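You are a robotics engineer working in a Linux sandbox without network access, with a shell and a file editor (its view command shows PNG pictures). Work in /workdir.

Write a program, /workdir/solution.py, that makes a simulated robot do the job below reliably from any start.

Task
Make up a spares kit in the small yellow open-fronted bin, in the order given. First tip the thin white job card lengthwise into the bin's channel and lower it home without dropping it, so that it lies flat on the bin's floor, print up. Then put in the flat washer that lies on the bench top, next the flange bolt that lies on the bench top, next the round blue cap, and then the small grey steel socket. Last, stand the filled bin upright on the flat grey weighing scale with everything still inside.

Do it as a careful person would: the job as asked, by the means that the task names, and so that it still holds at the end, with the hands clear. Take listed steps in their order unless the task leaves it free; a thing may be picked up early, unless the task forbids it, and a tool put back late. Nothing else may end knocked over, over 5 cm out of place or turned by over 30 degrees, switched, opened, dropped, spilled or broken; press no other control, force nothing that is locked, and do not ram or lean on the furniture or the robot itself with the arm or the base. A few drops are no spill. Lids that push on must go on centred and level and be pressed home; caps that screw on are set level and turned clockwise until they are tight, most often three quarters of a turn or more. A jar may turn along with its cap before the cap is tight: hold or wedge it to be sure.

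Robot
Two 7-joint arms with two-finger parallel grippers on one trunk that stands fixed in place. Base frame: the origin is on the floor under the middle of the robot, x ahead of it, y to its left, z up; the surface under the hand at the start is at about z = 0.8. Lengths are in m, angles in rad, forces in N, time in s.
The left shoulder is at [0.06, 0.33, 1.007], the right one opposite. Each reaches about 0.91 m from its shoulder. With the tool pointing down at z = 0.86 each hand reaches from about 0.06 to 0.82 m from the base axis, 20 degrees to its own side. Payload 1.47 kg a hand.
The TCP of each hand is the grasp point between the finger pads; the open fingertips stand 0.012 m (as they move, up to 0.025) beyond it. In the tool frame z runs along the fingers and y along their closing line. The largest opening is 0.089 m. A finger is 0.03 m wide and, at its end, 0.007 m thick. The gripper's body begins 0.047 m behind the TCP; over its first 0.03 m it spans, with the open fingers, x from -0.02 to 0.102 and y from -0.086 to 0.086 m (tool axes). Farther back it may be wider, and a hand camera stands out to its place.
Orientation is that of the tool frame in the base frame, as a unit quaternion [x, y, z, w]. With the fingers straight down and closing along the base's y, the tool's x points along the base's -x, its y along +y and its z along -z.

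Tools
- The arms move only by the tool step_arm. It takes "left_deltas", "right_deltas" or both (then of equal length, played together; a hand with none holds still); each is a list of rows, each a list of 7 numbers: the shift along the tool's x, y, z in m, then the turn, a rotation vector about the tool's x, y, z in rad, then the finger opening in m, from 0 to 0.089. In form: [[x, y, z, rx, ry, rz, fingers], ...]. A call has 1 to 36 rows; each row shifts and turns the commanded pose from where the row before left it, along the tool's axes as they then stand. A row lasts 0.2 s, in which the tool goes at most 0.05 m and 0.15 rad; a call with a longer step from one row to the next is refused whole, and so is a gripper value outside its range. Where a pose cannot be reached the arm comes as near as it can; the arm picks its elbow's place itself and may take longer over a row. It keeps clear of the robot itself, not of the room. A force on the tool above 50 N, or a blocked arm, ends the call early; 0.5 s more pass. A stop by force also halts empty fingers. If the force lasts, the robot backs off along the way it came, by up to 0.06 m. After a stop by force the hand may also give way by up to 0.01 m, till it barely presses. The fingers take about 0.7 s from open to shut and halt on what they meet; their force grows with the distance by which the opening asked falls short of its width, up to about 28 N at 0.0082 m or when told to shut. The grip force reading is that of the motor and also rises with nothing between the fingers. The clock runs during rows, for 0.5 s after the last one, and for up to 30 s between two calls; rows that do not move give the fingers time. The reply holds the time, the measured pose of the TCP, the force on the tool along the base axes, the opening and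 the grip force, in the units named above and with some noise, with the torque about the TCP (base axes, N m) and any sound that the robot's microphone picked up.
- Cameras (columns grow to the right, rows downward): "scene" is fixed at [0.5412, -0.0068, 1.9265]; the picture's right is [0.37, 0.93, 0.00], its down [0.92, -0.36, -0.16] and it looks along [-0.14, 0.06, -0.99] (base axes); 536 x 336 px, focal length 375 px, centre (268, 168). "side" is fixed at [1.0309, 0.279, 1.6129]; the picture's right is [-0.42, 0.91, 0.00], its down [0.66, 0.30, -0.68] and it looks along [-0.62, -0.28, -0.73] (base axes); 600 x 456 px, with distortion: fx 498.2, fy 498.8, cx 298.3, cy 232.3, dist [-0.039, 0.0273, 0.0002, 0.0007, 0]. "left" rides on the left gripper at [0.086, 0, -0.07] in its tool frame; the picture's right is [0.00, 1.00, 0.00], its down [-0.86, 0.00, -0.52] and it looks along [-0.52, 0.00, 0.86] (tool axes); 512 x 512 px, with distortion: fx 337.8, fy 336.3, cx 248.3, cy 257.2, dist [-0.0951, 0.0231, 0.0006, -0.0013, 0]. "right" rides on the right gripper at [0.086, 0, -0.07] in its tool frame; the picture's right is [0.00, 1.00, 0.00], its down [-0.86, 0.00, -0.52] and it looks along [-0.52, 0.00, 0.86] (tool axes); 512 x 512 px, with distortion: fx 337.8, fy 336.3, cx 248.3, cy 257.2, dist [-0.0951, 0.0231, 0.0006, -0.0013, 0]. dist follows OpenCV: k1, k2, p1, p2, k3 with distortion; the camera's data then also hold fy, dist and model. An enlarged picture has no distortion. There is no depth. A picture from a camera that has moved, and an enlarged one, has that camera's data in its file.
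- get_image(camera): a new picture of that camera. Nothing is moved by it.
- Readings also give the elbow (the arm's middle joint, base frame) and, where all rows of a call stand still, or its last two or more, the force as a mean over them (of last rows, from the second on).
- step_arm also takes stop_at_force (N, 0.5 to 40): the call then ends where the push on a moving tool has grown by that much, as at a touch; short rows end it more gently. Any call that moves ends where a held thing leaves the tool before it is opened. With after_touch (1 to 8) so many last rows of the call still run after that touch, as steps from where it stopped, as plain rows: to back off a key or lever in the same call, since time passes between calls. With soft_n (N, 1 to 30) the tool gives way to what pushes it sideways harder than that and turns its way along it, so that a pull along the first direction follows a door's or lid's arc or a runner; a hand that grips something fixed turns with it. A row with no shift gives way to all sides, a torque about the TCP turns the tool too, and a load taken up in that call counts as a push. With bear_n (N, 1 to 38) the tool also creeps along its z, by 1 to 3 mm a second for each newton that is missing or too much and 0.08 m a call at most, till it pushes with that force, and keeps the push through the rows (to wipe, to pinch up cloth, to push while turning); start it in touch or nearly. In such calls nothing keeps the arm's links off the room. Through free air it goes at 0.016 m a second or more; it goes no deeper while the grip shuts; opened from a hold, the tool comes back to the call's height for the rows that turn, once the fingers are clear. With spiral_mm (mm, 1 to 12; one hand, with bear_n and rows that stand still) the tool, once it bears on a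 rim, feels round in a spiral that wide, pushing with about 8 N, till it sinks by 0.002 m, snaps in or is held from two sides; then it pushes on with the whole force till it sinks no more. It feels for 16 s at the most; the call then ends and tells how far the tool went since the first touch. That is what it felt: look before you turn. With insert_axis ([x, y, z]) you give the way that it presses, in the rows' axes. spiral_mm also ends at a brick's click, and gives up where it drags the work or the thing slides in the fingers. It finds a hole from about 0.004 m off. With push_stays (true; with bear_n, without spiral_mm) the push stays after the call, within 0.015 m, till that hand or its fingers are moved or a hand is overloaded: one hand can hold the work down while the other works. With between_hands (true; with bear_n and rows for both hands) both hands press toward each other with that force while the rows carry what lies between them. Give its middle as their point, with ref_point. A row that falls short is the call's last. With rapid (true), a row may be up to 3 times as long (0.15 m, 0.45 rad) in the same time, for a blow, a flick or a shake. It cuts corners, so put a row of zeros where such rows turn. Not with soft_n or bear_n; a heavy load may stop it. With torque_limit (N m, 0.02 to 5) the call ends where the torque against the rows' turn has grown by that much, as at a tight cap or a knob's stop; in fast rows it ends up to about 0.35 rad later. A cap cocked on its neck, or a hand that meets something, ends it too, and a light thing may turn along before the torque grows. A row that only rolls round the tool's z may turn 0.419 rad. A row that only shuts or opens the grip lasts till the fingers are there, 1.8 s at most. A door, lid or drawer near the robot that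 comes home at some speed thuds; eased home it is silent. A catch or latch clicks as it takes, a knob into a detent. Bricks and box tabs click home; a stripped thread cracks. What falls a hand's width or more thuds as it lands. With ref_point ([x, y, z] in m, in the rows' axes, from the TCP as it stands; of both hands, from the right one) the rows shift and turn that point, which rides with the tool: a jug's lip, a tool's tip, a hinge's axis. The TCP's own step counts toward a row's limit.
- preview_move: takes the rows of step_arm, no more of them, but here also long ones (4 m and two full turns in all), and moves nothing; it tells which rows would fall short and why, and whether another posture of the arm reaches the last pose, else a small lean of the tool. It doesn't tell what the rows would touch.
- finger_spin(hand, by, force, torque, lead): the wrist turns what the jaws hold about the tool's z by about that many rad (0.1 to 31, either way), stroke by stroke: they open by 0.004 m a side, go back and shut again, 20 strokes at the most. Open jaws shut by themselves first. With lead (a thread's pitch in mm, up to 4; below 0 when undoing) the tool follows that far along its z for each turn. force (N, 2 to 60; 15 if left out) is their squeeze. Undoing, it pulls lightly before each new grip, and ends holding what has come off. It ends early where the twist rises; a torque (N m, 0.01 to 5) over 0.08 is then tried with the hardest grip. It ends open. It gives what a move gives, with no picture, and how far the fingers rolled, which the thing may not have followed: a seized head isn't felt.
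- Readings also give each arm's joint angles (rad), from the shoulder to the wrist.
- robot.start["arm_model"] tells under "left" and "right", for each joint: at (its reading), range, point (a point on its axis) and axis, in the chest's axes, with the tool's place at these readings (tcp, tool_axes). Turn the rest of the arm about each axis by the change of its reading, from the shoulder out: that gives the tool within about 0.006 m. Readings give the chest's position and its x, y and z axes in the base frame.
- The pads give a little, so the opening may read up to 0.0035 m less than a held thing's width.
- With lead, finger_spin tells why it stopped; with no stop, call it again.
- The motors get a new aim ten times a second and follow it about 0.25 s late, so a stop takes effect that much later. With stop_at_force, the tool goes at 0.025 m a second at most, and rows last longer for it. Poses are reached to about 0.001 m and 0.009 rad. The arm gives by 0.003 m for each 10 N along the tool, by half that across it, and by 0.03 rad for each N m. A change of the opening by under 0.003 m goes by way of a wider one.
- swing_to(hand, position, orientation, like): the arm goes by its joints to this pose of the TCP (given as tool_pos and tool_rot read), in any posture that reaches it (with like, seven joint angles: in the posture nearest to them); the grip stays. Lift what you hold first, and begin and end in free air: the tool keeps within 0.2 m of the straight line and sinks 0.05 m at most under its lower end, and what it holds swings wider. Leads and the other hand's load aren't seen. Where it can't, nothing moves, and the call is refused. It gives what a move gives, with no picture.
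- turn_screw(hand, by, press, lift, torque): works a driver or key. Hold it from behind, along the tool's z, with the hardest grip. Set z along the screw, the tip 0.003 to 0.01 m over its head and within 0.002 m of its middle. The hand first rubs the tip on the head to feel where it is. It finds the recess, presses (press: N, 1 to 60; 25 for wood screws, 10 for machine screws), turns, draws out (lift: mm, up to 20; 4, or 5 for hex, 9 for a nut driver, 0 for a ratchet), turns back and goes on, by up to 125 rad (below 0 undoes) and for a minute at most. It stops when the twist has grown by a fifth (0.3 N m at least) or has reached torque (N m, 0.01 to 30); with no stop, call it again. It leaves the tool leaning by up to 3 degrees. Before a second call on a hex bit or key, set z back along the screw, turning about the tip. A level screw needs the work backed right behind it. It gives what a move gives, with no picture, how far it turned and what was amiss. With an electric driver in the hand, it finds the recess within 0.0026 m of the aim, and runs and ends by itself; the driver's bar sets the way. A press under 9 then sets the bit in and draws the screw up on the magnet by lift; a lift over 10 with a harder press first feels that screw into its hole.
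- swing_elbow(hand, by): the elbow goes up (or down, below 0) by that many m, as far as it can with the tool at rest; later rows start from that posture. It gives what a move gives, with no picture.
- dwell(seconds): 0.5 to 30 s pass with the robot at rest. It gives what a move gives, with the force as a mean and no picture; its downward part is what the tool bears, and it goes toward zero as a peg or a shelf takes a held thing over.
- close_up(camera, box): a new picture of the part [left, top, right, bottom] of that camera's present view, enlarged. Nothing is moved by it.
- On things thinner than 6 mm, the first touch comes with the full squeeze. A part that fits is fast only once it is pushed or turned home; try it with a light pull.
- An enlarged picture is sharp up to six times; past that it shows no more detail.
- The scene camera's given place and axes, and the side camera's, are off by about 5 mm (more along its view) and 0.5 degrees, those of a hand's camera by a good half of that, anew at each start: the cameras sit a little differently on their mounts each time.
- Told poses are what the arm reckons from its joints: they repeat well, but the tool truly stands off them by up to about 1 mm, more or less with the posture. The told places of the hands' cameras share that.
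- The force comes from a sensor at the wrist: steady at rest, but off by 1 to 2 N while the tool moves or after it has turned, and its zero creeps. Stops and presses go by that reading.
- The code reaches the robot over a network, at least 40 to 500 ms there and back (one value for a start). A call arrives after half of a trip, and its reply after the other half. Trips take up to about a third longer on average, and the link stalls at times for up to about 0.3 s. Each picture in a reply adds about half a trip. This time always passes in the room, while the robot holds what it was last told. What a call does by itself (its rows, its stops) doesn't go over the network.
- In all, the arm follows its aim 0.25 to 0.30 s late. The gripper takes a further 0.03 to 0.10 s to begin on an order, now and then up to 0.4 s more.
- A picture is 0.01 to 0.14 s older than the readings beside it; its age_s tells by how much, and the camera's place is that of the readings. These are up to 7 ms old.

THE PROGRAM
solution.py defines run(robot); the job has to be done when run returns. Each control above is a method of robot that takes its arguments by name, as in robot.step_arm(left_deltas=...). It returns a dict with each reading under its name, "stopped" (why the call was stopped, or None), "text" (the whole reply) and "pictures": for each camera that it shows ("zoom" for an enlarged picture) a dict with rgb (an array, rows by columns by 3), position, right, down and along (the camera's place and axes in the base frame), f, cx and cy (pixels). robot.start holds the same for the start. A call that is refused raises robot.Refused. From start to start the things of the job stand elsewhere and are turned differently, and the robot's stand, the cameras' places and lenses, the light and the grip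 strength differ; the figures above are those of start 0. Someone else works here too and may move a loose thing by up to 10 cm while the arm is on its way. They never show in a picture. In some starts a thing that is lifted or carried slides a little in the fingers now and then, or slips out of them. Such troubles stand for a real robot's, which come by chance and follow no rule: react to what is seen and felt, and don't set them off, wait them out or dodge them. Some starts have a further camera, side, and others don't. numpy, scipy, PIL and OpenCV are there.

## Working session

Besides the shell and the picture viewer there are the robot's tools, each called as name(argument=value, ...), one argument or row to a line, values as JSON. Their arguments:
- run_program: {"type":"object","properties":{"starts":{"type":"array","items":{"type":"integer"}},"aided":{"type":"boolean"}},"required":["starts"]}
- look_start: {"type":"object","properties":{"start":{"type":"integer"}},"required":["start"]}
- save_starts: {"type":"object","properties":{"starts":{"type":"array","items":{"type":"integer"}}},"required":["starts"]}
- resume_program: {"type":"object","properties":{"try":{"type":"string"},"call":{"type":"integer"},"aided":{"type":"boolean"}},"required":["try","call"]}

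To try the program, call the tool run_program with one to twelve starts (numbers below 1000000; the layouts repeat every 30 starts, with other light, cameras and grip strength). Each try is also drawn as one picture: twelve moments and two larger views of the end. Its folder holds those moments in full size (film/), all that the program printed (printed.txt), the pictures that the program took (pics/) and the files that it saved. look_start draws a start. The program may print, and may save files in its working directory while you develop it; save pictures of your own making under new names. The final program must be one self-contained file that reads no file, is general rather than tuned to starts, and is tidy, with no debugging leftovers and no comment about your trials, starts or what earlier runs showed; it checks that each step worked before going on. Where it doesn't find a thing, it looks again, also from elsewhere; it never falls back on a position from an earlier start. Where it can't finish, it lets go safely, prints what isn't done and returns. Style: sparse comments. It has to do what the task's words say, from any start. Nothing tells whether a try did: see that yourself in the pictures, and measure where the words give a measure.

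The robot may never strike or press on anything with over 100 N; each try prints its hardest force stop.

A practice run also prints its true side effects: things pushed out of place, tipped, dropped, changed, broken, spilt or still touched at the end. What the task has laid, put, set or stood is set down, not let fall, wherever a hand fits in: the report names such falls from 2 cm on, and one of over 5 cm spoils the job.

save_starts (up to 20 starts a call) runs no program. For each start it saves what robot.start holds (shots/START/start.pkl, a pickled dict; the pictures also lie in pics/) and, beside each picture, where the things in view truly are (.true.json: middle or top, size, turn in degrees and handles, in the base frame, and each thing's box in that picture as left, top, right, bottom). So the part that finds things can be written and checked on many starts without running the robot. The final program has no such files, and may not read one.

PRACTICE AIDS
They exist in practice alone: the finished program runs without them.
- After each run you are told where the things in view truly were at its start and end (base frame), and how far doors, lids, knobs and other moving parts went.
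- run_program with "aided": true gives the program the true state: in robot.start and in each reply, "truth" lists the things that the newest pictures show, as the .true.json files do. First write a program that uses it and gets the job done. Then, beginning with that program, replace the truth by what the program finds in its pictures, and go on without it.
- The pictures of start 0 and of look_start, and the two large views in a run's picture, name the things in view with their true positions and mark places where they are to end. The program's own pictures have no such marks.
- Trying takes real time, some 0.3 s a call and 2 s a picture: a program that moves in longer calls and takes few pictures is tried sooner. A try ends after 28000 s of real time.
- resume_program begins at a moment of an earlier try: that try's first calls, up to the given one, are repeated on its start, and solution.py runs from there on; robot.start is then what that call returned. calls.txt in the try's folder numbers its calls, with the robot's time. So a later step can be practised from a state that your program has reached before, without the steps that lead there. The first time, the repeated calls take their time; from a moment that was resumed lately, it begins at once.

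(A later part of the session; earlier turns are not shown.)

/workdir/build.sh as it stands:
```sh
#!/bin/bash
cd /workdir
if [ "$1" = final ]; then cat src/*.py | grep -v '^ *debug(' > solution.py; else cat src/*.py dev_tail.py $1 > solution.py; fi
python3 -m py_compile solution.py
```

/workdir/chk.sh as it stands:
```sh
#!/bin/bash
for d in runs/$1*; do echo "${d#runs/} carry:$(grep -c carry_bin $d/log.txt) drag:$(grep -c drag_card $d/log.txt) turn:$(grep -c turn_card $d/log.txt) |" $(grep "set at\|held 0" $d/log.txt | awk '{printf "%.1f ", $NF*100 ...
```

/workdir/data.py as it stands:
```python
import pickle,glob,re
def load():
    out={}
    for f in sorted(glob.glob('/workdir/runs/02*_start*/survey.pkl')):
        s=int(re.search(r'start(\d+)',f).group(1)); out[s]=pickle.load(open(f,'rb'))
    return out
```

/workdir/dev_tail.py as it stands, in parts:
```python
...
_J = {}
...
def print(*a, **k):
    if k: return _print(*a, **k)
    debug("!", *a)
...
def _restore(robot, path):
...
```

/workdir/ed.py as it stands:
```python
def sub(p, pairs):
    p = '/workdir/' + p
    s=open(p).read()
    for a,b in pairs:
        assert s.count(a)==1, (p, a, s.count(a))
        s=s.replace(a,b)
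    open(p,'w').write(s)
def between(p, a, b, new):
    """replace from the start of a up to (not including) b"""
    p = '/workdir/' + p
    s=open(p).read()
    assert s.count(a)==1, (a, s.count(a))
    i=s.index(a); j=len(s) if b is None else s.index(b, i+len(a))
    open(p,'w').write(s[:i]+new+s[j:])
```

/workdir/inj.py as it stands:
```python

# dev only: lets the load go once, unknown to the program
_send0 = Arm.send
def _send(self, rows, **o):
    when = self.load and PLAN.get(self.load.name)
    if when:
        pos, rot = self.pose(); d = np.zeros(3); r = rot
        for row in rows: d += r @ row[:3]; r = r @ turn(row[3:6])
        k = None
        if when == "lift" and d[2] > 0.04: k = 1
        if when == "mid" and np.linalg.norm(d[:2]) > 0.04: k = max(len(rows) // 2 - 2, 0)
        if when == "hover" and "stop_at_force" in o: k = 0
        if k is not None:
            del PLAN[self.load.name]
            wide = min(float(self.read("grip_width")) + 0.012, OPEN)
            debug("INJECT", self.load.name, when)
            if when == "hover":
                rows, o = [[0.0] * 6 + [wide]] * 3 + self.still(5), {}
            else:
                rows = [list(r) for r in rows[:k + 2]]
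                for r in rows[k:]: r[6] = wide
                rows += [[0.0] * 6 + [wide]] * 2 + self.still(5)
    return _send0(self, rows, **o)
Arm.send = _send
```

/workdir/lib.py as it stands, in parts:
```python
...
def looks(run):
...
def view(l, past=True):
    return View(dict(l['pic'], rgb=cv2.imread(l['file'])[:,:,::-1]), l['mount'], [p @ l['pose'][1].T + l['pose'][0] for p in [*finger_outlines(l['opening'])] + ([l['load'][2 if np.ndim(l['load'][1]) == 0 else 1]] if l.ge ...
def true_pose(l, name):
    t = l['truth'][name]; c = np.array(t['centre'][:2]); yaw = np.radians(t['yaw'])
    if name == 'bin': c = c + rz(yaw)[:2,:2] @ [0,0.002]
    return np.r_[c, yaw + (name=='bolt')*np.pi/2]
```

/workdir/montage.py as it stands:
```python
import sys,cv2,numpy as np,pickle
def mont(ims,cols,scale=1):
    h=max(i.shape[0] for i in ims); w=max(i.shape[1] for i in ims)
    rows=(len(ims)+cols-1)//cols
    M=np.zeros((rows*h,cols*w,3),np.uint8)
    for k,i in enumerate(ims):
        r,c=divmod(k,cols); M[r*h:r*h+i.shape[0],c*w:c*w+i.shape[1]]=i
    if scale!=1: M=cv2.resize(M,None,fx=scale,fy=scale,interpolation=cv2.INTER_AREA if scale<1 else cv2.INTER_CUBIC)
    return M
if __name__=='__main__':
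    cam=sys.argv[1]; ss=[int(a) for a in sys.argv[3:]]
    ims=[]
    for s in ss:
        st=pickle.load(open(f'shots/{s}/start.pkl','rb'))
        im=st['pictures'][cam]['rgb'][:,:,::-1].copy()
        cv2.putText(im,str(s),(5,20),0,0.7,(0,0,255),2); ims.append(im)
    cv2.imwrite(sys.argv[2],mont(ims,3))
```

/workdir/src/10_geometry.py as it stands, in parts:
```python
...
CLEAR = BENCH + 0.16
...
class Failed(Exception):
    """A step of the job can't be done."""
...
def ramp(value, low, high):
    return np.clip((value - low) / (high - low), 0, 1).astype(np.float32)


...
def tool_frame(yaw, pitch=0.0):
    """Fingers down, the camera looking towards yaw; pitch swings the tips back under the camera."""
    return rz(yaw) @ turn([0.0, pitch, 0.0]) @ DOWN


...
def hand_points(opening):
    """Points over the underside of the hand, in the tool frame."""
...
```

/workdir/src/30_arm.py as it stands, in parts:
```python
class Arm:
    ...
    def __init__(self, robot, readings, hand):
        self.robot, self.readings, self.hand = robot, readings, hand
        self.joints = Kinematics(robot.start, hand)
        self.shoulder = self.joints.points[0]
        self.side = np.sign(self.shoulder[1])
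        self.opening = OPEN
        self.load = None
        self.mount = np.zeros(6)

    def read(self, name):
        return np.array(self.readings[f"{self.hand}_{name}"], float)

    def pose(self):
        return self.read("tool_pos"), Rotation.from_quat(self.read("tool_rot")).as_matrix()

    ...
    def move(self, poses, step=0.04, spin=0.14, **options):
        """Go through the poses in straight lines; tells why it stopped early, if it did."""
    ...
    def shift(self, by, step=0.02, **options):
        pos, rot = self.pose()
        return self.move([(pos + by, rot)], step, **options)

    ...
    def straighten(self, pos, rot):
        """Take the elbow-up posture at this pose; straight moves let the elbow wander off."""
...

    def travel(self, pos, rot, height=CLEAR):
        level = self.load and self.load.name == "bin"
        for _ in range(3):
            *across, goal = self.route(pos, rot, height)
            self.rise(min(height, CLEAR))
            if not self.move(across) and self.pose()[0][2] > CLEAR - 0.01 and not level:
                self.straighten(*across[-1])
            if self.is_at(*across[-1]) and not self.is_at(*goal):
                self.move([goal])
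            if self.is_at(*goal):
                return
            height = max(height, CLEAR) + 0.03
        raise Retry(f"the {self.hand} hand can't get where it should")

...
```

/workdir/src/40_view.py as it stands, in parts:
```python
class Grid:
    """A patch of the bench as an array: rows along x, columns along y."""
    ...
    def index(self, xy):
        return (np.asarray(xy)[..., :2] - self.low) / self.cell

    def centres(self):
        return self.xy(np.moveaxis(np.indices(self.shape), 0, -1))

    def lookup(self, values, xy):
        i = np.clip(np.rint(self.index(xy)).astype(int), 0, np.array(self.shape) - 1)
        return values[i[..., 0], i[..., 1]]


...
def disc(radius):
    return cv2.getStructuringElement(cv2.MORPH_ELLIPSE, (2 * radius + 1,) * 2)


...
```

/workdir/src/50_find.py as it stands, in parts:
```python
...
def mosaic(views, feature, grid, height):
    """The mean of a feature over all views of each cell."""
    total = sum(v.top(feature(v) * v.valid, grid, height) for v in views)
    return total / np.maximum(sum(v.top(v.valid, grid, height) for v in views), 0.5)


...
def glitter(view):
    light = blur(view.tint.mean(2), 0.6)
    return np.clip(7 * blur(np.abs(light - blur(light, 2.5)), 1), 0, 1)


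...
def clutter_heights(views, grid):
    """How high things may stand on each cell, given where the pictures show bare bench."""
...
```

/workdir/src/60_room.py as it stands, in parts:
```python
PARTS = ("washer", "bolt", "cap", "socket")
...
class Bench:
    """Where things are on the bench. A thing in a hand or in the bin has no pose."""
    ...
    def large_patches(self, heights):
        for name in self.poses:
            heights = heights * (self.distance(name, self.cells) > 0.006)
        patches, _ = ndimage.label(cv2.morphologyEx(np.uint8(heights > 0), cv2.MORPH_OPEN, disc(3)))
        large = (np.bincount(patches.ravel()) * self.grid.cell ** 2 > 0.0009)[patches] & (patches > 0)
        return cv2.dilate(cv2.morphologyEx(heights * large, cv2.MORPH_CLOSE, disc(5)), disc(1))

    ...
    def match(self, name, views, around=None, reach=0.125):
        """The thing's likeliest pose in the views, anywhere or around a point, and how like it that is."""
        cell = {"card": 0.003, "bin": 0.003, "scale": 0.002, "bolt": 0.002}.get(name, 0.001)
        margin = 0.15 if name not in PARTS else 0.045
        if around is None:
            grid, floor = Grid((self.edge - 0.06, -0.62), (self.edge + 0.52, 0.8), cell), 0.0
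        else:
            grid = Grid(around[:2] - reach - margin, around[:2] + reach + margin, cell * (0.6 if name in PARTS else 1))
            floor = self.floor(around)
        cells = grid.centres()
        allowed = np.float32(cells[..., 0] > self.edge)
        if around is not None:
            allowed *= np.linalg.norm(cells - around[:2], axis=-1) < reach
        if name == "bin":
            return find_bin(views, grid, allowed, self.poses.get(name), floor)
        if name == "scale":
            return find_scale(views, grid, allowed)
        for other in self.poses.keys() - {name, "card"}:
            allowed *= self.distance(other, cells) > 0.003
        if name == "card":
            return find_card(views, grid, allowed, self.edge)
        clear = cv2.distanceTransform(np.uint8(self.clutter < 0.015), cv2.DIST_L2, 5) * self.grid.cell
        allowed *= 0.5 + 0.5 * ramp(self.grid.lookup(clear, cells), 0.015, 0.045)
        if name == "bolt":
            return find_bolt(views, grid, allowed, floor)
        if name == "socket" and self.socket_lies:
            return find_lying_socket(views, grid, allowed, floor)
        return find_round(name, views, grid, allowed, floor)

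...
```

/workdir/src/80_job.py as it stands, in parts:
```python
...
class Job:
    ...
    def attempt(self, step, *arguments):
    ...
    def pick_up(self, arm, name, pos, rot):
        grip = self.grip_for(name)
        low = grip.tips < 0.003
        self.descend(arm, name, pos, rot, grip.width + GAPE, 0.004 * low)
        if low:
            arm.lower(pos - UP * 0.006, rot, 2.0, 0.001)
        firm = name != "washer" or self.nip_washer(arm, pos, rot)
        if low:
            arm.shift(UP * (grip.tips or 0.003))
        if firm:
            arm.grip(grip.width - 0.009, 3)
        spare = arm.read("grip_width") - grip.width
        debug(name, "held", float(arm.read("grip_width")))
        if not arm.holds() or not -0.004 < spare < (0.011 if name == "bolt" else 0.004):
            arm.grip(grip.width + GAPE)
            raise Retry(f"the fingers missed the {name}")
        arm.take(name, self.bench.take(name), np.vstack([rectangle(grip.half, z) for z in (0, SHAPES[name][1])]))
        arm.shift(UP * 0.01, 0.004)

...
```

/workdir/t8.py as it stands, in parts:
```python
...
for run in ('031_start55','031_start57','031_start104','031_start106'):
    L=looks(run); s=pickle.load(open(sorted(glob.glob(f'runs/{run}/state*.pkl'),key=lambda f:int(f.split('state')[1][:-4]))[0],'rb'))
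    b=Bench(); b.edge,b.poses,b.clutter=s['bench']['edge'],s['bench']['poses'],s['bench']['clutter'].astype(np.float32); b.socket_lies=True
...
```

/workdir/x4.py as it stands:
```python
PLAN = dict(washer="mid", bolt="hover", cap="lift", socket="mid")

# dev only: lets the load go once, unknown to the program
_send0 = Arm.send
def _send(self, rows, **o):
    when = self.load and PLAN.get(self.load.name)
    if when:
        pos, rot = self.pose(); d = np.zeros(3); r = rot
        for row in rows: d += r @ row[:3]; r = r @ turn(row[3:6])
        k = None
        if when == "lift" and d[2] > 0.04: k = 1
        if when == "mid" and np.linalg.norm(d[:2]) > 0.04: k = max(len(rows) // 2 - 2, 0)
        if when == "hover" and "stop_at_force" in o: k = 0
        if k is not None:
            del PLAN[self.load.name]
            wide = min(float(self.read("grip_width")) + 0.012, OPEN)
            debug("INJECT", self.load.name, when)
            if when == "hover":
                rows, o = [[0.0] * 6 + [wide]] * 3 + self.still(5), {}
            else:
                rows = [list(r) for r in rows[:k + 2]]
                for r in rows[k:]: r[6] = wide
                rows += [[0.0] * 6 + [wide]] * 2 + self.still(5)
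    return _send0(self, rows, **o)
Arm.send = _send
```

```bash
cd /workdir && for s in 111 113 114 112; do echo "== $s"; awk '/INJECT socket/{f=1} f' runs/037_start$s/log.txt | grep "#" | cut -c4-150 | head -22; done; ./chk.sh 037 0
```

```text
== 111
# [376] INJECT socket mid
# [377] ! Trying again: the socket slipped out of the fingers.
# [377] @ 377 put_part socket
# [380]   ~ socket [0.649, 0.383, 0.814] -> [0.662, 0.194, 0.808] 47.0 90
# [380] spot bin   [0.534 0.094 0.464] 0.78 err [-1 -2] -0d
# [380] novelty 0.0823
# [417] spot socket far  [ 0.67  -0.417  0.   ] 0.9 err [   8 -611]
# [423] spot socket  NO [ 0.665 -0.417  0.   ] 0.07 err [   3 -611]
# [423] spot socket   [ 0.753 -0.417  0.   ] 0.67 err [  91 -611]
# [427] spot socket  NO [ 0.759 -0.421  0.   ] 0.33 err [  97 -615]
# [427] spot socket   [ 0.761 -0.422  0.   ] 0.72 err [  99 -616]
# [432] ! Trying again: the right hand can't get where it should.
# [432] @ 432 put_part socket
# [435] spot socket   [ 0.763 -0.422  0.   ] 0.64 err [ 101 -616]
# [442] still socket  NO [ 0.757 -0.423  0.   ] 0.25 err [  95 -617]
# [442] ! Trying again: the socket isn't where it was.
# [443] @ 443 put_part socket
# [447] spot socket   [ 0.763 -0.423  0.   ] 0.68 err [ 101 -617]
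# [454] ! Trying again: something is in the hand's way.
# [455] @ 455 put_part socket
# [458] REFUSED swing_to it found no way there; nothing moved
# [459] ! Trying again: the right hand can't get where it should.
== 113
# [382] INJECT socket mid
# [383] ! Trying again: the socket slipped out of the fingers.
# [383] @ 383 put_part socket
# [385]   ~ socket [0.449, 0.3, 0.814] -> [0.334, 0.307, 0.808] 45.0 90
# [385] spot bin   [0.538 0.143 5.992] 0.78 err [ 0 -2] 0d
# [385] novelty 0.0751
# [421] spot socket far  [ 0.695 -0.417  0.   ] 0.82 err [ 361 -724]
# [426] ! Trying again: the right hand can't get where it should.
# [426] @ 426 put_part socket
# [429] ! Trying again: the right hand can't get where it should.
# [429] @ 429 put_part socket
# [432] ! Trying again: the right hand can't get where it should.
# [432] @ 432 put_part socket
# [435] ! Trying again: the right hand can't get where it should.
# [435] @ 435 put_part socket
# [438] ! Trying again: the right hand can't get where it should.
# [438] @ 438 put_part socket
# [441] ! Trying again: the right hand can't get where it should.
# [441] @ 441 put_part socket
# [444] ! Stopped: the right hand can't get where it should. Not done: putting in the socket, standing the bin on the scale.
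== 114
# [377] INJECT socket mid
# [378] ! Trying again: the socket slipped out of the fingers.
# [378] @ 378 put_part socket
# [380]   ~ socket [0.58, 0.379, 0.814] -> [0.573, 0.311, 0.814] 75.0 180
# [380] spot bin   [0.434 0.258 3.584] 0.82 err [-1  1] 0d
# [380] novelty 0.081
# [417] spot socket far  [0.574 0.311 0.   ] 0.78 err [1 0]
# [420] spot socket   [0.572 0.311 0.   ] 0.71 err [-1  0]
# [423] spot bin   [0.434 0.259 3.584] 0.78 err [-1  2] 0d
# [427] still socket   [0.572 0.312 0.   ] 0.75 err [-1  1]
# [429] socket held 0.0131
# [430] ! Trying again: the fingers missed the socket.
# [431] @ 431 put_part socket
# [434] spot socket   [0.571 0.312 0.   ] 0.72 err [-1  0]
# [437] spot bin   [0.434 0.258 3.583] 0.73 err [-1  0] 0d
# [440] still socket   [0.571 0.313 0.   ] 0.75 err [-1  1]
# [442] socket held 0.0131
# [443] ! Trying again: the fingers missed the socket.
# [444] @ 444 put_part socket
# [447] spot socket   [0.57  0.313 0.   ] 0.69 err [-2  1]
# [450] spot bin   [0.434 0.258 3.585] 0.75 err [-1  1] 0d
# [453] still socket   [0.571 0.313 0.   ] 0.75 err [-1  1]
== 112
# [326] INJECT socket mid
# [327] ! Trying again: the socket slipped out of the fingers.
# [327] @ 327 put_part socket
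# [329]   ~ socket [0.637, 0.303, 0.814] -> [0.622, 0.249, 0.814] -110.0 0
# [329] spot bin   [0.548 0.062 3.092] 0.83 err [-1  0] 0d
# [329] novelty 0.0509
# [366] spot socket far  [0.621 0.247 0.   ] 0.82 err [-1 -2]
# [369] spot socket   [0.621 0.248 0.   ] 0.77 err [-1 -1]
# [372] spot bin   [0.547 0.062 3.089] 0.86 err [-1  0] 0d
# [376] still socket   [0.621 0.248 0.   ] 0.83 err [-1 -1]
# [378] socket held 0.0192
# [384]   ~ socket [0.622, 0.249, 0.814] -> [0.568, 0.065, 0.913] 37.0 0
# [384] still bin   [0.548 0.063 3.091] 0.81 err [-1  1] 0d
# [387] socket set at 0.0001
# [395]   ~ socket [0.568, 0.065, 0.913] -> [0.569, 0.064, 0.818] 40.0 0
# [395] spot bin   [0.547 0.062 3.092] 0.83 err [-1  0] 0d
# [395] novelty 0.7861
# [395] @ 395 weigh
# [397] spot scale   [ 0.474 -0.217  1.71 ] 0.77 err [-2 -2] 0d
# [399] spot bin   [0.548 0.064 3.093] 0.99 err [-1  2] 0d
# [404] still bin   [0.548 0.062 3.093] 0.69 err [-1  0] 0d
# [410]   ~ card [0.548, 0.051, 0.804] -> [0.489, -0.218, 0.838] 175.0 0
037_start111 carry:1 drag:2 turn:1 | 25.9 25.9 0.3 10.1 27.1 27.6 0.6 16.8 | nov 0.07 0.15 0.82 0.08 0.63 0.08 | (18 0.33 s1.00) (77 0.02 s0.91)
037_start112 carry:1 drag:1 turn:1 | 26.0 26.0 -0.3 9.9 27.6 27.2 0.8 19.2 19.2 0.1 | nov 0.03 0.36 0.84 0.11 0.65 0.05 0.79 | (18 0.33 s1.00) (76 -0.03 s0.98)
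037_start113 carry:1 drag:3 turn:2 | 25.8 25.8 -0.0 9.9 27.5 27.5 -0.0 19.0 | nov 0.01 0.27 0.93 0.10 0.48 0.08 | (18 0.34 s1.00) (76 0.01 s0.99)
037_start114 carry:1 drag:2 turn:2 | 26.0 26.0 0.6 10.1 27.6 27.6 -1.0 16.7 13.1 13.1 13.1 13.1 13.1 13.1 13.1 | nov 0.07 0.40 0.88 0.10 0.64 0.08 | (19 0.33 s0.99) (75 -0.00 s1.00)
```

```bash
cd /workdir && cat > t13.py <<'EOF'
from lib import *
import pickle, sys
ims=[]
for run in sys.argv[1:]:
    st = sorted(glob.glob(f'runs/{run}/state*.pkl'), key=lambda s:int(s.split('state')[-1][:-4]))[0]
    b = pickle.load(open(st,'rb'))['bench']
    c = np.uint8(np.clip(b['clutter'].astype(float)*1200,0,255)); c = cv2.applyColorMap(c, cv2.COLORMAP_VIRIDIS)
    g = Bench().grid
    for n,p in b['poses'].items():
        i = g.index(p).astype(int); cv2.circle(c,(i[1],i[0]),4,(0,0,255),1); cv2.putText(c,n,(i[1]+5,i[0]),0,0.4,(255,255,255),1)
    i = g.index([0.69,-0.46]).astype(int); cv2.circle(c,(i[1],i[0]),8,(255,0,255),2)
    ims.append(c)
cv2.imwrite('v/a.png', mont(ims,2,0.7))
EOF
python3 t13.py 037_start111 037_start113 036_start105 036_start110; ls shots | head -40 | tr '\n' ' '; ls shots/0 shots/0/pics
```

```text
0 1 10 11 12 13 14 15 16 17 18 19 2 20 21 22 23 24 25 26 27 28 29 3 4 5 6 7 8 9 shots/0:
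pics
start.pkl

shots/0/pics:
000_left.json
000_left.png
000_left.true.json
000_right.json
000_right.png
000_right.true.json
000_scene.json
000_scene.png
000_scene.true.json
000_side.json
000_side.png
000_side.true.json
```

View /workdir/v/a.png

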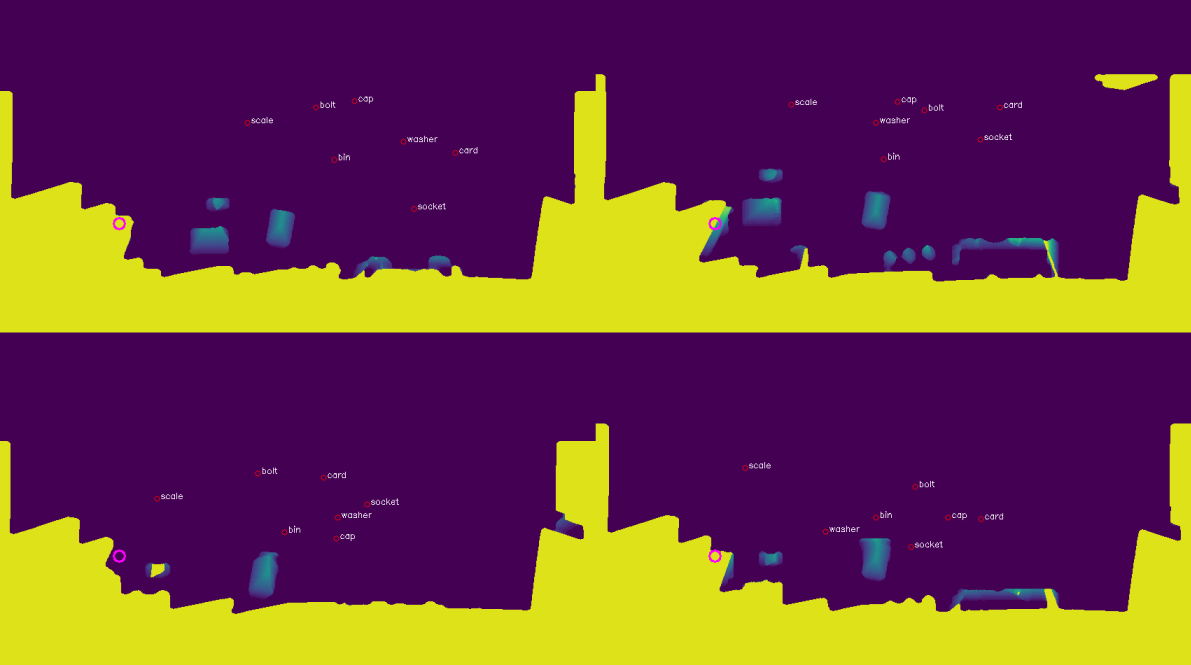

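View /workdir/runs/037_start111/film.png

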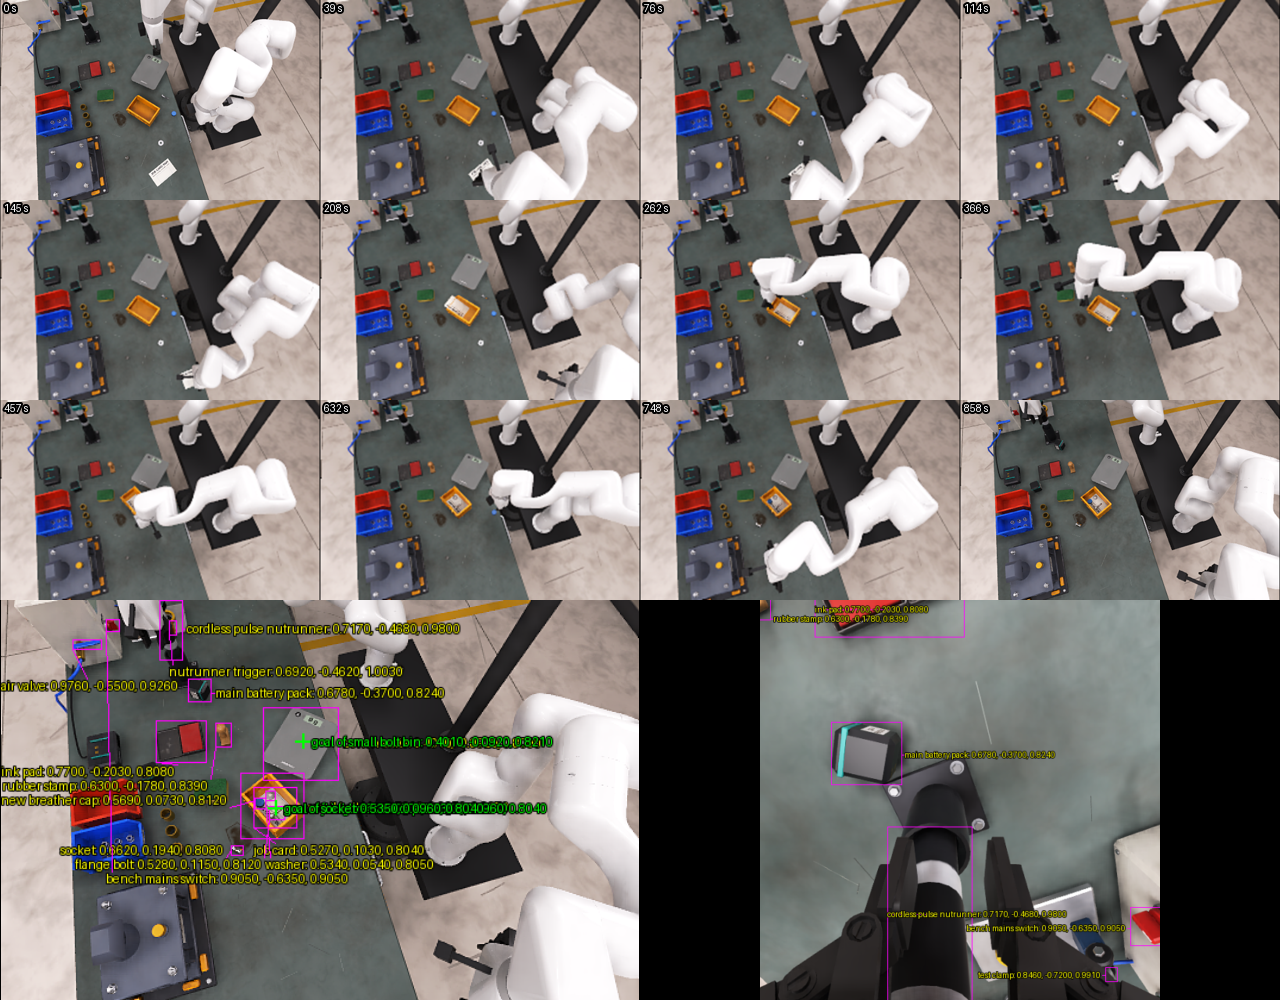

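```bash
cd /workdir && cat > t14.py <<'EOF'
from lib import *
import pickle, sys
np.set_printoptions(precision=3, suppress=True, linewidth=200)
ims=[]
for run,a,b in (("037_start111",381,417),("037_start113",386,421)):
    L=[l for l in looks(run) if a<=l['calls']<=b]
    V=[view(l) for l in L]
    s=pickle.load(open(glob.glob(f'runs/{run}/state{a-4 if "111" in run else a-3}.pkl')[0],'rb'))['bench']
    B=Bench(); B.edge=s['edge']; B.poses=s['poses']; 
    heights = clutter_heights(V, B.grid) * (B.cells[..., 0] > B.edge + 0.01)
    B.clutter=B.large_patches(heights); B.socket_lies=True
    t=true_pose(L[-1],'socket')
    print(run,len(V),'true',t,'near',B.match('socket',V,t,0.02),'far',B.match('socket',V))
    grid=Grid((B.edge - 0.06, -0.62), (B.edge + 0.52, 0.8), 0.001)
    def sparkle(view): return cv2.morphologyEx(ramp(glitter(view), 0.2, 0.6), cv2.MORPH_CLOSE, disc(3))
    image=mosaic(V,sparkle,grid,0.009)
    im=np.dstack([np.uint8(255*np.clip(image,0,1))]*3).copy()
    im[...,0]=np.uint8(np.clip(B.grid.lookup(B.clutter,grid.centres())*3000,0,255))
    i=grid.index(t).astype(int); cv2.circle(im,(i[1],i[0]),25,(0,0,255),1)
    ims.append(im)
cv2.imwrite('v/a.png', mont(ims,1,0.85))
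EOF
python3 t14.py
```

```text
037_start111 11 true [0.662 0.194 0.82 ] near (array([0.66 , 0.193, 2.443]), np.float32(0.58772236)) far (array([0.66 , 0.193, 2.443]), np.float32(0.5873407))
037_start113 11 true [0.334 0.307 0.785] near (array([0.333, 0.308, 2.269]), np.float32(0.62998986)) far (array([0.333, 0.308, 2.269]), np.float32(0.6281793))
```

View /workdir/v/a.png

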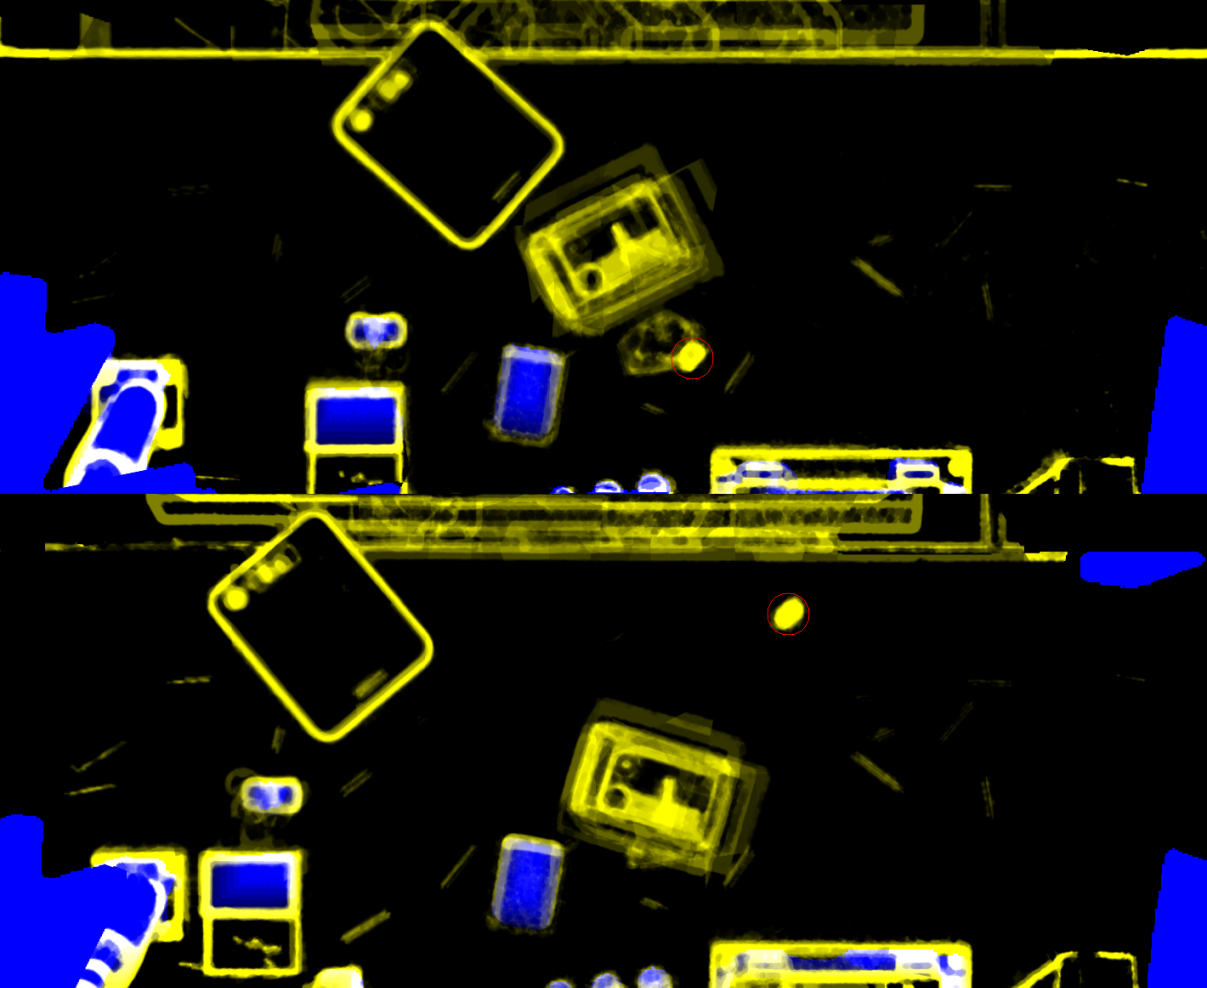

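```bash
cd /workdir && cat > t15.py <<'EOF'
from lib import *
import json, re
np.set_printoptions(precision=3, suppress=True, linewidth=200)
N={}
for s in range(30):
    for f in glob.glob(f'shots/{s}/pics/*.true.json'):
        T=json.load(open(f)); T=T if isinstance(T,list) else T.get('things',T)
        for t in T:
            if t['name'] in ('cordless pulse nutrunner','main battery pack'): N.setdefault(s,{})[t['name'][:4]]=t
print(N[0])
R=[]
for d in sorted(glob.glob('runs/0[23]*')):
    s=int(d.split('start')[1])%30
    try: log=open(d+'/log.txt').read()
    except: continue
    if d[5:8] in ('037','034') or s not in N or 'cord' not in N[s]: continue
    c=np.array(N[s]['cord']['centre']); best=(9,)
    for m in re.finditer(r'^(\d+) \d+ \S+ ([lr]) \d+ \[([^\]]*)\] y(-?\d+)', log, re.M):
        p=np.array(m[3].split(),float); yaw=np.radians(float(m[4]))
        pts=hand_points(0.089) @ tool_frame(yaw,0.2).T + p
        pts=pts[pts[:,2]<1.2]
        if len(pts):
            dd=np.linalg.norm(pts[:,:2]-c[:2],axis=1).min()
            if dd<best[0]: best=(round(dd,3),m[1],m[2],p,m[4])
    R.append((best,d[5:],c))
for r in sorted(R,key=lambda r:r[0][0])[:12]: print(r)
print([ (s, N[s]['cord']['centre'][:2], N[s]['cord']['yaw']) for s in N if 'cord' in N[s]][:30])
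EOF
python3 t15.py
```

```text
Traceback (most recent call last):
  File "/workdir/t15.py", line 10, in <module>
    print(N[0])
          ~^^^
KeyError: 0
```

```bash
cd /workdir && python3 -c "
import json
T=json.load(open('shots/0/pics/000_scene.true.json')); print(type(T), [ (t['name'], t.get('centre')) for t in (T if isinstance(T,list) else T['things'])])
"; grep -l nutrunner shots/*/pics/*.true.json | wc -l
```

```text
<class 'dict'> [('job card', [0.415, 0.367, 0.8]), ('small bolt bin', None), ('washer', [0.409, 0.11, 0.801]), ('flange bolt', [0.341, -0.132, 0.808]), ('new breather cap', [0.383, 0.208, 0.808]), ('socket', [0.605, 0.351, 0.814]), ('small bolt bin', [0.583, 0.052, 0.837]), ('bench scale', [0.456, -0.319, 0.809])]
0
```

```bash
cd /workdir && cat > t15.py <<'EOF'
from lib import *
import json, re, pickle
np.set_printoptions(precision=3, suppress=True, linewidth=200)
R=[]; g=Bench().grid; C=g.centres()
for d in sorted(glob.glob('runs/0[23]*')):
    try:
        log=open(d+'/log.txt').read(); b=pickle.load(open(sorted(glob.glob(d+'/state*.pkl'))[0],'rb'))['bench']
    except: continue
    if d[5:8] in ('037','034'): continue
    m=(b['clutter']>0.01)&(np.abs(C[...,0]-b['edge']-0.37)<0.025)&(np.abs(C[...,1])<0.16)
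    if m.sum()<50: print('?',d); continue
    sp=np.median(C[m],axis=0)
    c=np.array([b['edge']+0.42, sp[1]-0.46]); best=(9,)
    for m in re.finditer(r'^(\d+) \d+ \S+ ([lr]) \d+ \[([^\]]*)\] y(-?\d+)', log, re.M):
        p=np.array(m[3].split(),float); yaw=np.radians(float(m[4]))
        pts=hand_points(0.089) @ tool_frame(yaw,0.2).T + p
        pts=pts[pts[:,2]<1.17]
        if len(pts):
            dd=np.linalg.norm(pts[:,:2]-c[:2],axis=1).min()
            if dd<best[0]: best=(round(float(dd),3),m[1],m[2],p,m[4])
    R.append((best,d[5:],c))
for r in sorted(R,key=lambda r:r[0][0])[:14]: print(r)
print(len(R), sorted(set(round(float(r[2][1]),2) for r in R)))
EOF
python3 t15.py
```

```text
((0.17, '295', 'r', array([ 0.44 , -0.394,  0.905]), '151'), '031_start55', array([ 0.673, -0.508]))
((0.173, '264', 'r', array([ 0.519, -0.333,  1.012]), '-122'), '036_start109', array([ 0.72 , -0.506]))
((0.185, '284', 'r', array([ 0.456, -0.332,  1.071]), '-90'), '031_start60', array([ 0.723, -0.412]))
((0.186, '210', 'r', array([ 0.532, -0.328,  1.071]), '-90'), '027_start49', array([ 0.722, -0.508]))
((0.187, '209', 'r', array([ 0.518, -0.348,  0.902]), '-177'), '029_start38', array([ 0.771, -0.458]))
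((0.187, '303', 'r', array([ 0.428, -0.372,  1.012]), '-112'), '031_start57', array([ 0.672, -0.508]))
((0.188, '8', 'r', array([ 0.421, -0.381,  1.148]), '-90'), '035_start108', array([ 0.673, -0.408]))
((0.189, '10', 'r', array([ 0.42 , -0.381,  1.148]), '-90'), '029_start40', array([ 0.673, -0.41 ]))
((0.19, '9', 'r', array([ 0.42 , -0.382,  1.148]), '-90'), '030_start48', array([ 0.674, -0.412]))
((0.194, '8', 'r', array([ 0.421, -0.382,  1.147]), '-90'), '030_start53', array([ 0.671, -0.456]))
((0.194, '280', 'r', array([ 0.523, -0.364,  1.071]), '-95'), '036_start105', array([ 0.771, -0.504]))
((0.197, '276', 'r', array([ 0.523, -0.366,  1.071]), '-90'), '030_start45', array([ 0.771, -0.506]))
((0.198, '293', 'r', array([ 0.442, -0.328,  1.011]), '-112'), '029_start41', array([ 0.671, -0.508]))
((0.198, '290', 'r', array([ 0.442, -0.329,  1.011]), '-112'), '031_start101', array([ 0.672, -0.508]))
50 [-0.51, -0.5, -0.49, -0.46, -0.45, -0.41]
```

```bash
cd /workdir && cat > t16.py <<'EOF'
from lib import *
import json, re, pickle
np.set_printoptions(precision=3, suppress=True, linewidth=200)
R=[]; g=Bench().grid; C=g.centres()
def dist(cl,h,p): return round(float(g.lookup(cv2.distanceTransform(np.uint8(cl<h),cv2.DIST_L2,5)*g.cell,p)),3)
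for d in sorted(glob.glob('runs/0[23]*')):
    try: S=[pickle.load(open(f,'rb')) for f in glob.glob(d+'/state*.pkl')]; b=min(S,key=lambda s:s['calls'])['bench']
    except: continue
    for n in PARTS:
        if n in b['poses']: R.append((dist(b['clutter'],0.1,b['poses'][n]),dist(b['clutter'],0.05,b['poses'][n]),dist(b['clutter'],0.015,b['poses'][n]),d[5:],n))
for k in range(3): print([ (r[k],r[3],r[4]) for r in sorted(R,key=lambda r:r[k])[:8]])
for run,st,ps in (("037_start111",432,[(0.67,-0.417),(0.753,-0.417),(0.761,-0.422)]),("037_start113",426,[(0.695,-0.417)])):
    b=pickle.load(open(f'runs/{run}/state{st}.pkl','rb'))['bench']
    print([[dist(b['clutter'],h,np.array(p)) for h in (0.1,0.05,0.015)] for p in ps])
EOF
python3 t16.py
```

```text
[(0.056, '028_start31', 'washer'), (0.057, '035_start58', 'bolt'), (0.058, '031_start58', 'bolt'), (0.089, '036_start110', 'socket'), (0.09, '030_start50', 'socket'), (0.09, '031_start56', 'cap'), (0.096, '028_start36', 'socket'), (0.098, '029_start36', 'socket')]
[(0.052, '035_start58', 'bolt'), (0.053, '031_start58', 'bolt'), (0.054, '028_start31', 'washer'), (0.056, '029_start42', 'washer'), (0.066, '030_start50', 'socket'), (0.066, '036_start110', 'socket'), (0.086, '031_start57', 'bolt'), (0.087, '031_start55', 'socket')]
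[(0.046, '029_start42', 'socket'), (0.052, '029_start42', 'washer'), (0.052, '031_start58', 'bolt'), (0.052, '035_start58', 'bolt'), (0.054, '028_start31', 'washer'), (0.058, '036_start110', 'socket'), (0.06, '030_start50', 'socket'), (0.079, '031_start57', 'bolt')]
[[0.014, 0.014, 0.014], [0.021, 0.021, 0.02], [0.019, 0.019, 0.017]]
[[0.018, 0.015, 0.014]]
```

```bash
cd /workdir && awk '$1>=421 && $1<=432' runs/037_start113/log.txt | cut -c1-260 | grep -v "#"; cat runs/03[5-7]*/log.txt | grep -v "#" | sed -E 's/.*\] [-0-9.]+ [-0-9.]+ //; s/\{[^}]*\}//; s/[0-9.]+/N/g' | sort | uniq -c | sort -rn | head -20
```

```text
422 851 step_arm l 19 [0.25   0.619  1.1195] y138 [-0.51 -0.47 -0.35  2.02 -0.16  1.56 -1.57] [ 0.4  0.3 -0.2] 0.0887 0.0   
423 853 swing_to l 0 [0.2502 0.6203 1.1197] y138 [-0.94 -0.43 -0.04  2.02 -0.01  1.55 -1.72] [ 0.2  0.  -0.5] 0.0887 0.0   
424 858 step_arm r 17 [ 0.6409 -0.4243  0.9844] y113 [-0.67  0.32  0.65  1.7  -0.41  1.06  1.28] [-2.8 -4.7  1.7] 0.0887 0.1  stopped in row 17 (right hand): the force on the tool passed 
425 860 step_arm r 3 [ 0.6448 -0.4212  0.9853] y109 [-0.64  0.34  0.63  1.66 -0.41  1.08  1.36] [-5.4 -2.8  1.2] 0.0887 0.0  stopped in row 3 (right hand): the force on the tool passed  
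426 861 step_arm r 3 [ 0.6474 -0.4181  0.9978] y106 [-0.6   0.36  0.61  1.59 -0.39  1.16  1.39] [ 3.   0.1 -8.6] 0.0887 0.1  stopped in row 3 (right hand): the force on the tool passed  
427 863 step_arm r 3 [ 0.6466 -0.4203  0.9919] y106 [-0.6   0.35  0.6   1.63 -0.4   1.12  1.41] [-4.3 -1.3  0.5] 0.0887 0.0  stopped in row 3 (right hand): the force on the tool passed  
428 864 step_arm r 3 [ 0.6513 -0.4197  0.9915] y104 [-0.58  0.35  0.58  1.63 -0.43  1.1   1.46] [-3.5 -2.4  0.7] 0.0887 0.1  stopped in row 3 (right hand): the force on the tool passed  
429 866 step_arm r 3 [ 0.6499 -0.4199  0.9931] y103 [-0.56  0.37  0.56  1.58 -0.41  1.16  1.47] [-0.6 -2.8 -1.7] 0.0887 0.0  stopped in row 3 (right hand): the force on the tool passed  
430 867 step_arm r 3 [ 0.652  -0.4209  0.9915] y103 [-0.56  0.35  0.56  1.62 -0.42  1.1   1.48] [-6.3 -1.5  1. ] 0.0887 0.1  stopped in row 3 (right hand): the force on the tool passed  
431 868 step_arm r 3 [ 0.6536 -0.4208  0.9904] y102 [-0.55  0.35  0.55  1.63 -0.43  1.09  1.5 ] [-4.6 -1.5  0.3] 0.0887 0.2  stopped in row 3 (right hand): the force on the tool passed  
432 870 step_arm r 3 [ 0.6491 -0.4205  0.9936] y102 [-0.52  0.38  0.53  1.56 -0.42  1.19  1.48] [-4.3 -1.4 -1.9] 0.0887 0.0  stopped in row 3 (right hand): the force on the tool passed  
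   4094   
    292  stopped in row N (left hand): the force on the tool changed  
     62  stopped in row N (left hand): the force on the tool changed 
     28  stopped in row N (right hand): the force on the tool changed 
     27  stopped in row N (right hand): the force on the tool passed  
      9   heard: thud
      8  stopped in row N (right hand): the force on the tool change 
      2  stopped in row N (right hand): the force on the tool passed 
      2  stopped in row N (left hand): the held thing left the tool;  
      1  stopped in row N (right hand): the force on the tool passed  heard: thud
      1  stopped in row N (right hand): the force on the tool passed  heard: pop, click, click
      1   heard: click, click, click, click
```

```bash
cd /workdir && cat > e2.py <<'EOF'
from ed import *
sub('src/60_room.py', [('''        clear = cv2.distanceTransform(np.uint8(self.clutter < 0.015), cv2.DIST_L2, 5) * self.grid.cell
        allowed *= 0.5 + 0.5 * ramp(self.grid.lookup(clear, cells), 0.015, 0.045)
''', '''        # Screws and trays of other equipment look like parts too.
        low, tall = (self.grid.lookup(cv2.distanceTransform(np.uint8(self.clutter < h), cv2.DIST_L2, 5), cells)
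                     * self.grid.cell for h in (0.015, 0.1))
        allowed *= (0.5 + 0.5 * ramp(low, 0.015, 0.045)) * (tall > 0.032)
''')])
sub('src/80_job.py', [("not -0.004 < spare <", "not -0.0065 < spare <")])
sub('src/30_arm.py', [("        self.load = None\n        self.mount", "        self.load, self.knocks = None, 0\n        self.mount"),
('''            if not self.move(across) and self.pose()[0][2] > CLEAR - 0.01 and not level:
                self.straighten(*across[-1])
''', '''            stopped = self.move(across) or ""
            if "force" in stopped:
                self.back_off(across[0][0])
            if not stopped and self.pose()[0][2] > CLEAR - 0.01 and not level:
                self.straighten(*across[-1])
'''),
("    def travel(self", '''    def back_off(self, towards):
        self.shift(np.clip(towards - self.pose()[0], -0.04, 0.04))
        self.knocks += 1
        if self.knocks > 1:
            raise Failed(f"the {self.hand} hand keeps running into something")

    def travel(self''')])
EOF
python3 e2.py; awk 'length>120' src/*.py
cat > x5.py <<'EOF'

def run(robot):
    import glob
    job = _restore(robot, STATE)
    try:
        job.attempt(job.put_part, "socket"); job.attempt(job.weigh)
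    except Failed as e: print("failed", e)
EOF
(echo 'STATE="/workdir/runs/037_start111/state377.pkl"'; cat x5.py) > x6.py; ./build.sh x6.py
```

```text
(no output)
```

resume_program(
  try="037_start111",
  call=377,
  aided=true,
)

```text
start 111: the program ran to its end; ended at 864 s after 92 calls; force stops 0; side effects: none; picture: runs/038_start111/film.png
truly, at the start (base frame, m): job card middle [0.488, 0.501, 0.8], turned -158.0 degrees; small bolt bin top [0.507, 0.156, 0.804], turned 42.0 degrees; washer middle [0.457, 0.354, 0.801], turned -39.0 degrees; flange bolt middle [0.359, 0.102, 0.808], turned -134.0 degrees; new breather cap middle [0.34, 0.214, 0.808], turned -131.0 degrees; socket middle [0.649, 0.383, 0.814], turned 26.0 degrees; small bolt bin middle [0.508, 0.155, 0.837], turned 42.0 degrees; bench scale middle [0.401, -0.092, 0.809], turned -42.0 degrees; bench scale tare button middle [0.384, -0.193, 0.819], slid to -0.0 (shut 0.0, open 0.002)
truly, at the end (base frame, m): job card middle [0.407, -0.084, 0.822], turned -143.0 degrees; small bolt bin top [0.401, -0.092, 0.822], turned -55.0 degrees; washer middle [0.36, -0.098, 0.823], turned -175.0 degrees; flange bolt middle [0.421, -0.082, 0.83], turned -147.0 degrees; new breather cap middle [0.384, -0.13, 0.83], turned 166.0 degrees; socket middle [0.384, -0.076, 0.831], turned -145.0 degrees; small bolt bin middle [0.4, -0.093, 0.855], turned -55.0 degrees; bench scale middle [0.401, -0.092, 0.809], turned -42.0 degrees
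truly, parts that move: bench scale tare button slides from 0 (shut) to 2 (open) mm: -0 at the start, -0 to -0 on the way, -0 at the end; nutrunner trigger slides from 0 (shut) to 4 (open) mm: -0 at the start, -0 to -0 on the way, -0 at the end; left bench drawer slides from 0 (shut) to 380 (open) mm: 0 at the start, 0 to 0 on the way, 0 at the end
```

```bash
cd /workdir && cat >> inj.py <<'EOF'
_run1 = run
def run(robot):
    if isinstance(PLAN.get("card"), tuple):
        PLAN["card"] = PLAN["card"][int(robot.start["left_tool_pos"][0] * 1e4) % len(PLAN["card"])]
    _run1(robot)
EOF
python3 - <<'EOF'
from ed import *
sub('inj.py', [('''        if when == "hover" and''', '''        if when == "late" and np.linalg.norm(d[:2]) > 0.04 and pos[2] > CLEAR - 0.01 and pos[0] > _J["job"].bench.edge + 0.08: k = max(len(rows) // 2 - 2, 0)
        if when == "hover" and''')])
EOF
(echo 'PLAN = dict(card=("late", "hover", "late", "lift"), bin="mid", washer="hover", cap="hover", socket="hover")'; cat inj.py) > x4.py; ./build.sh x4.py
```

```text
(no output)
```

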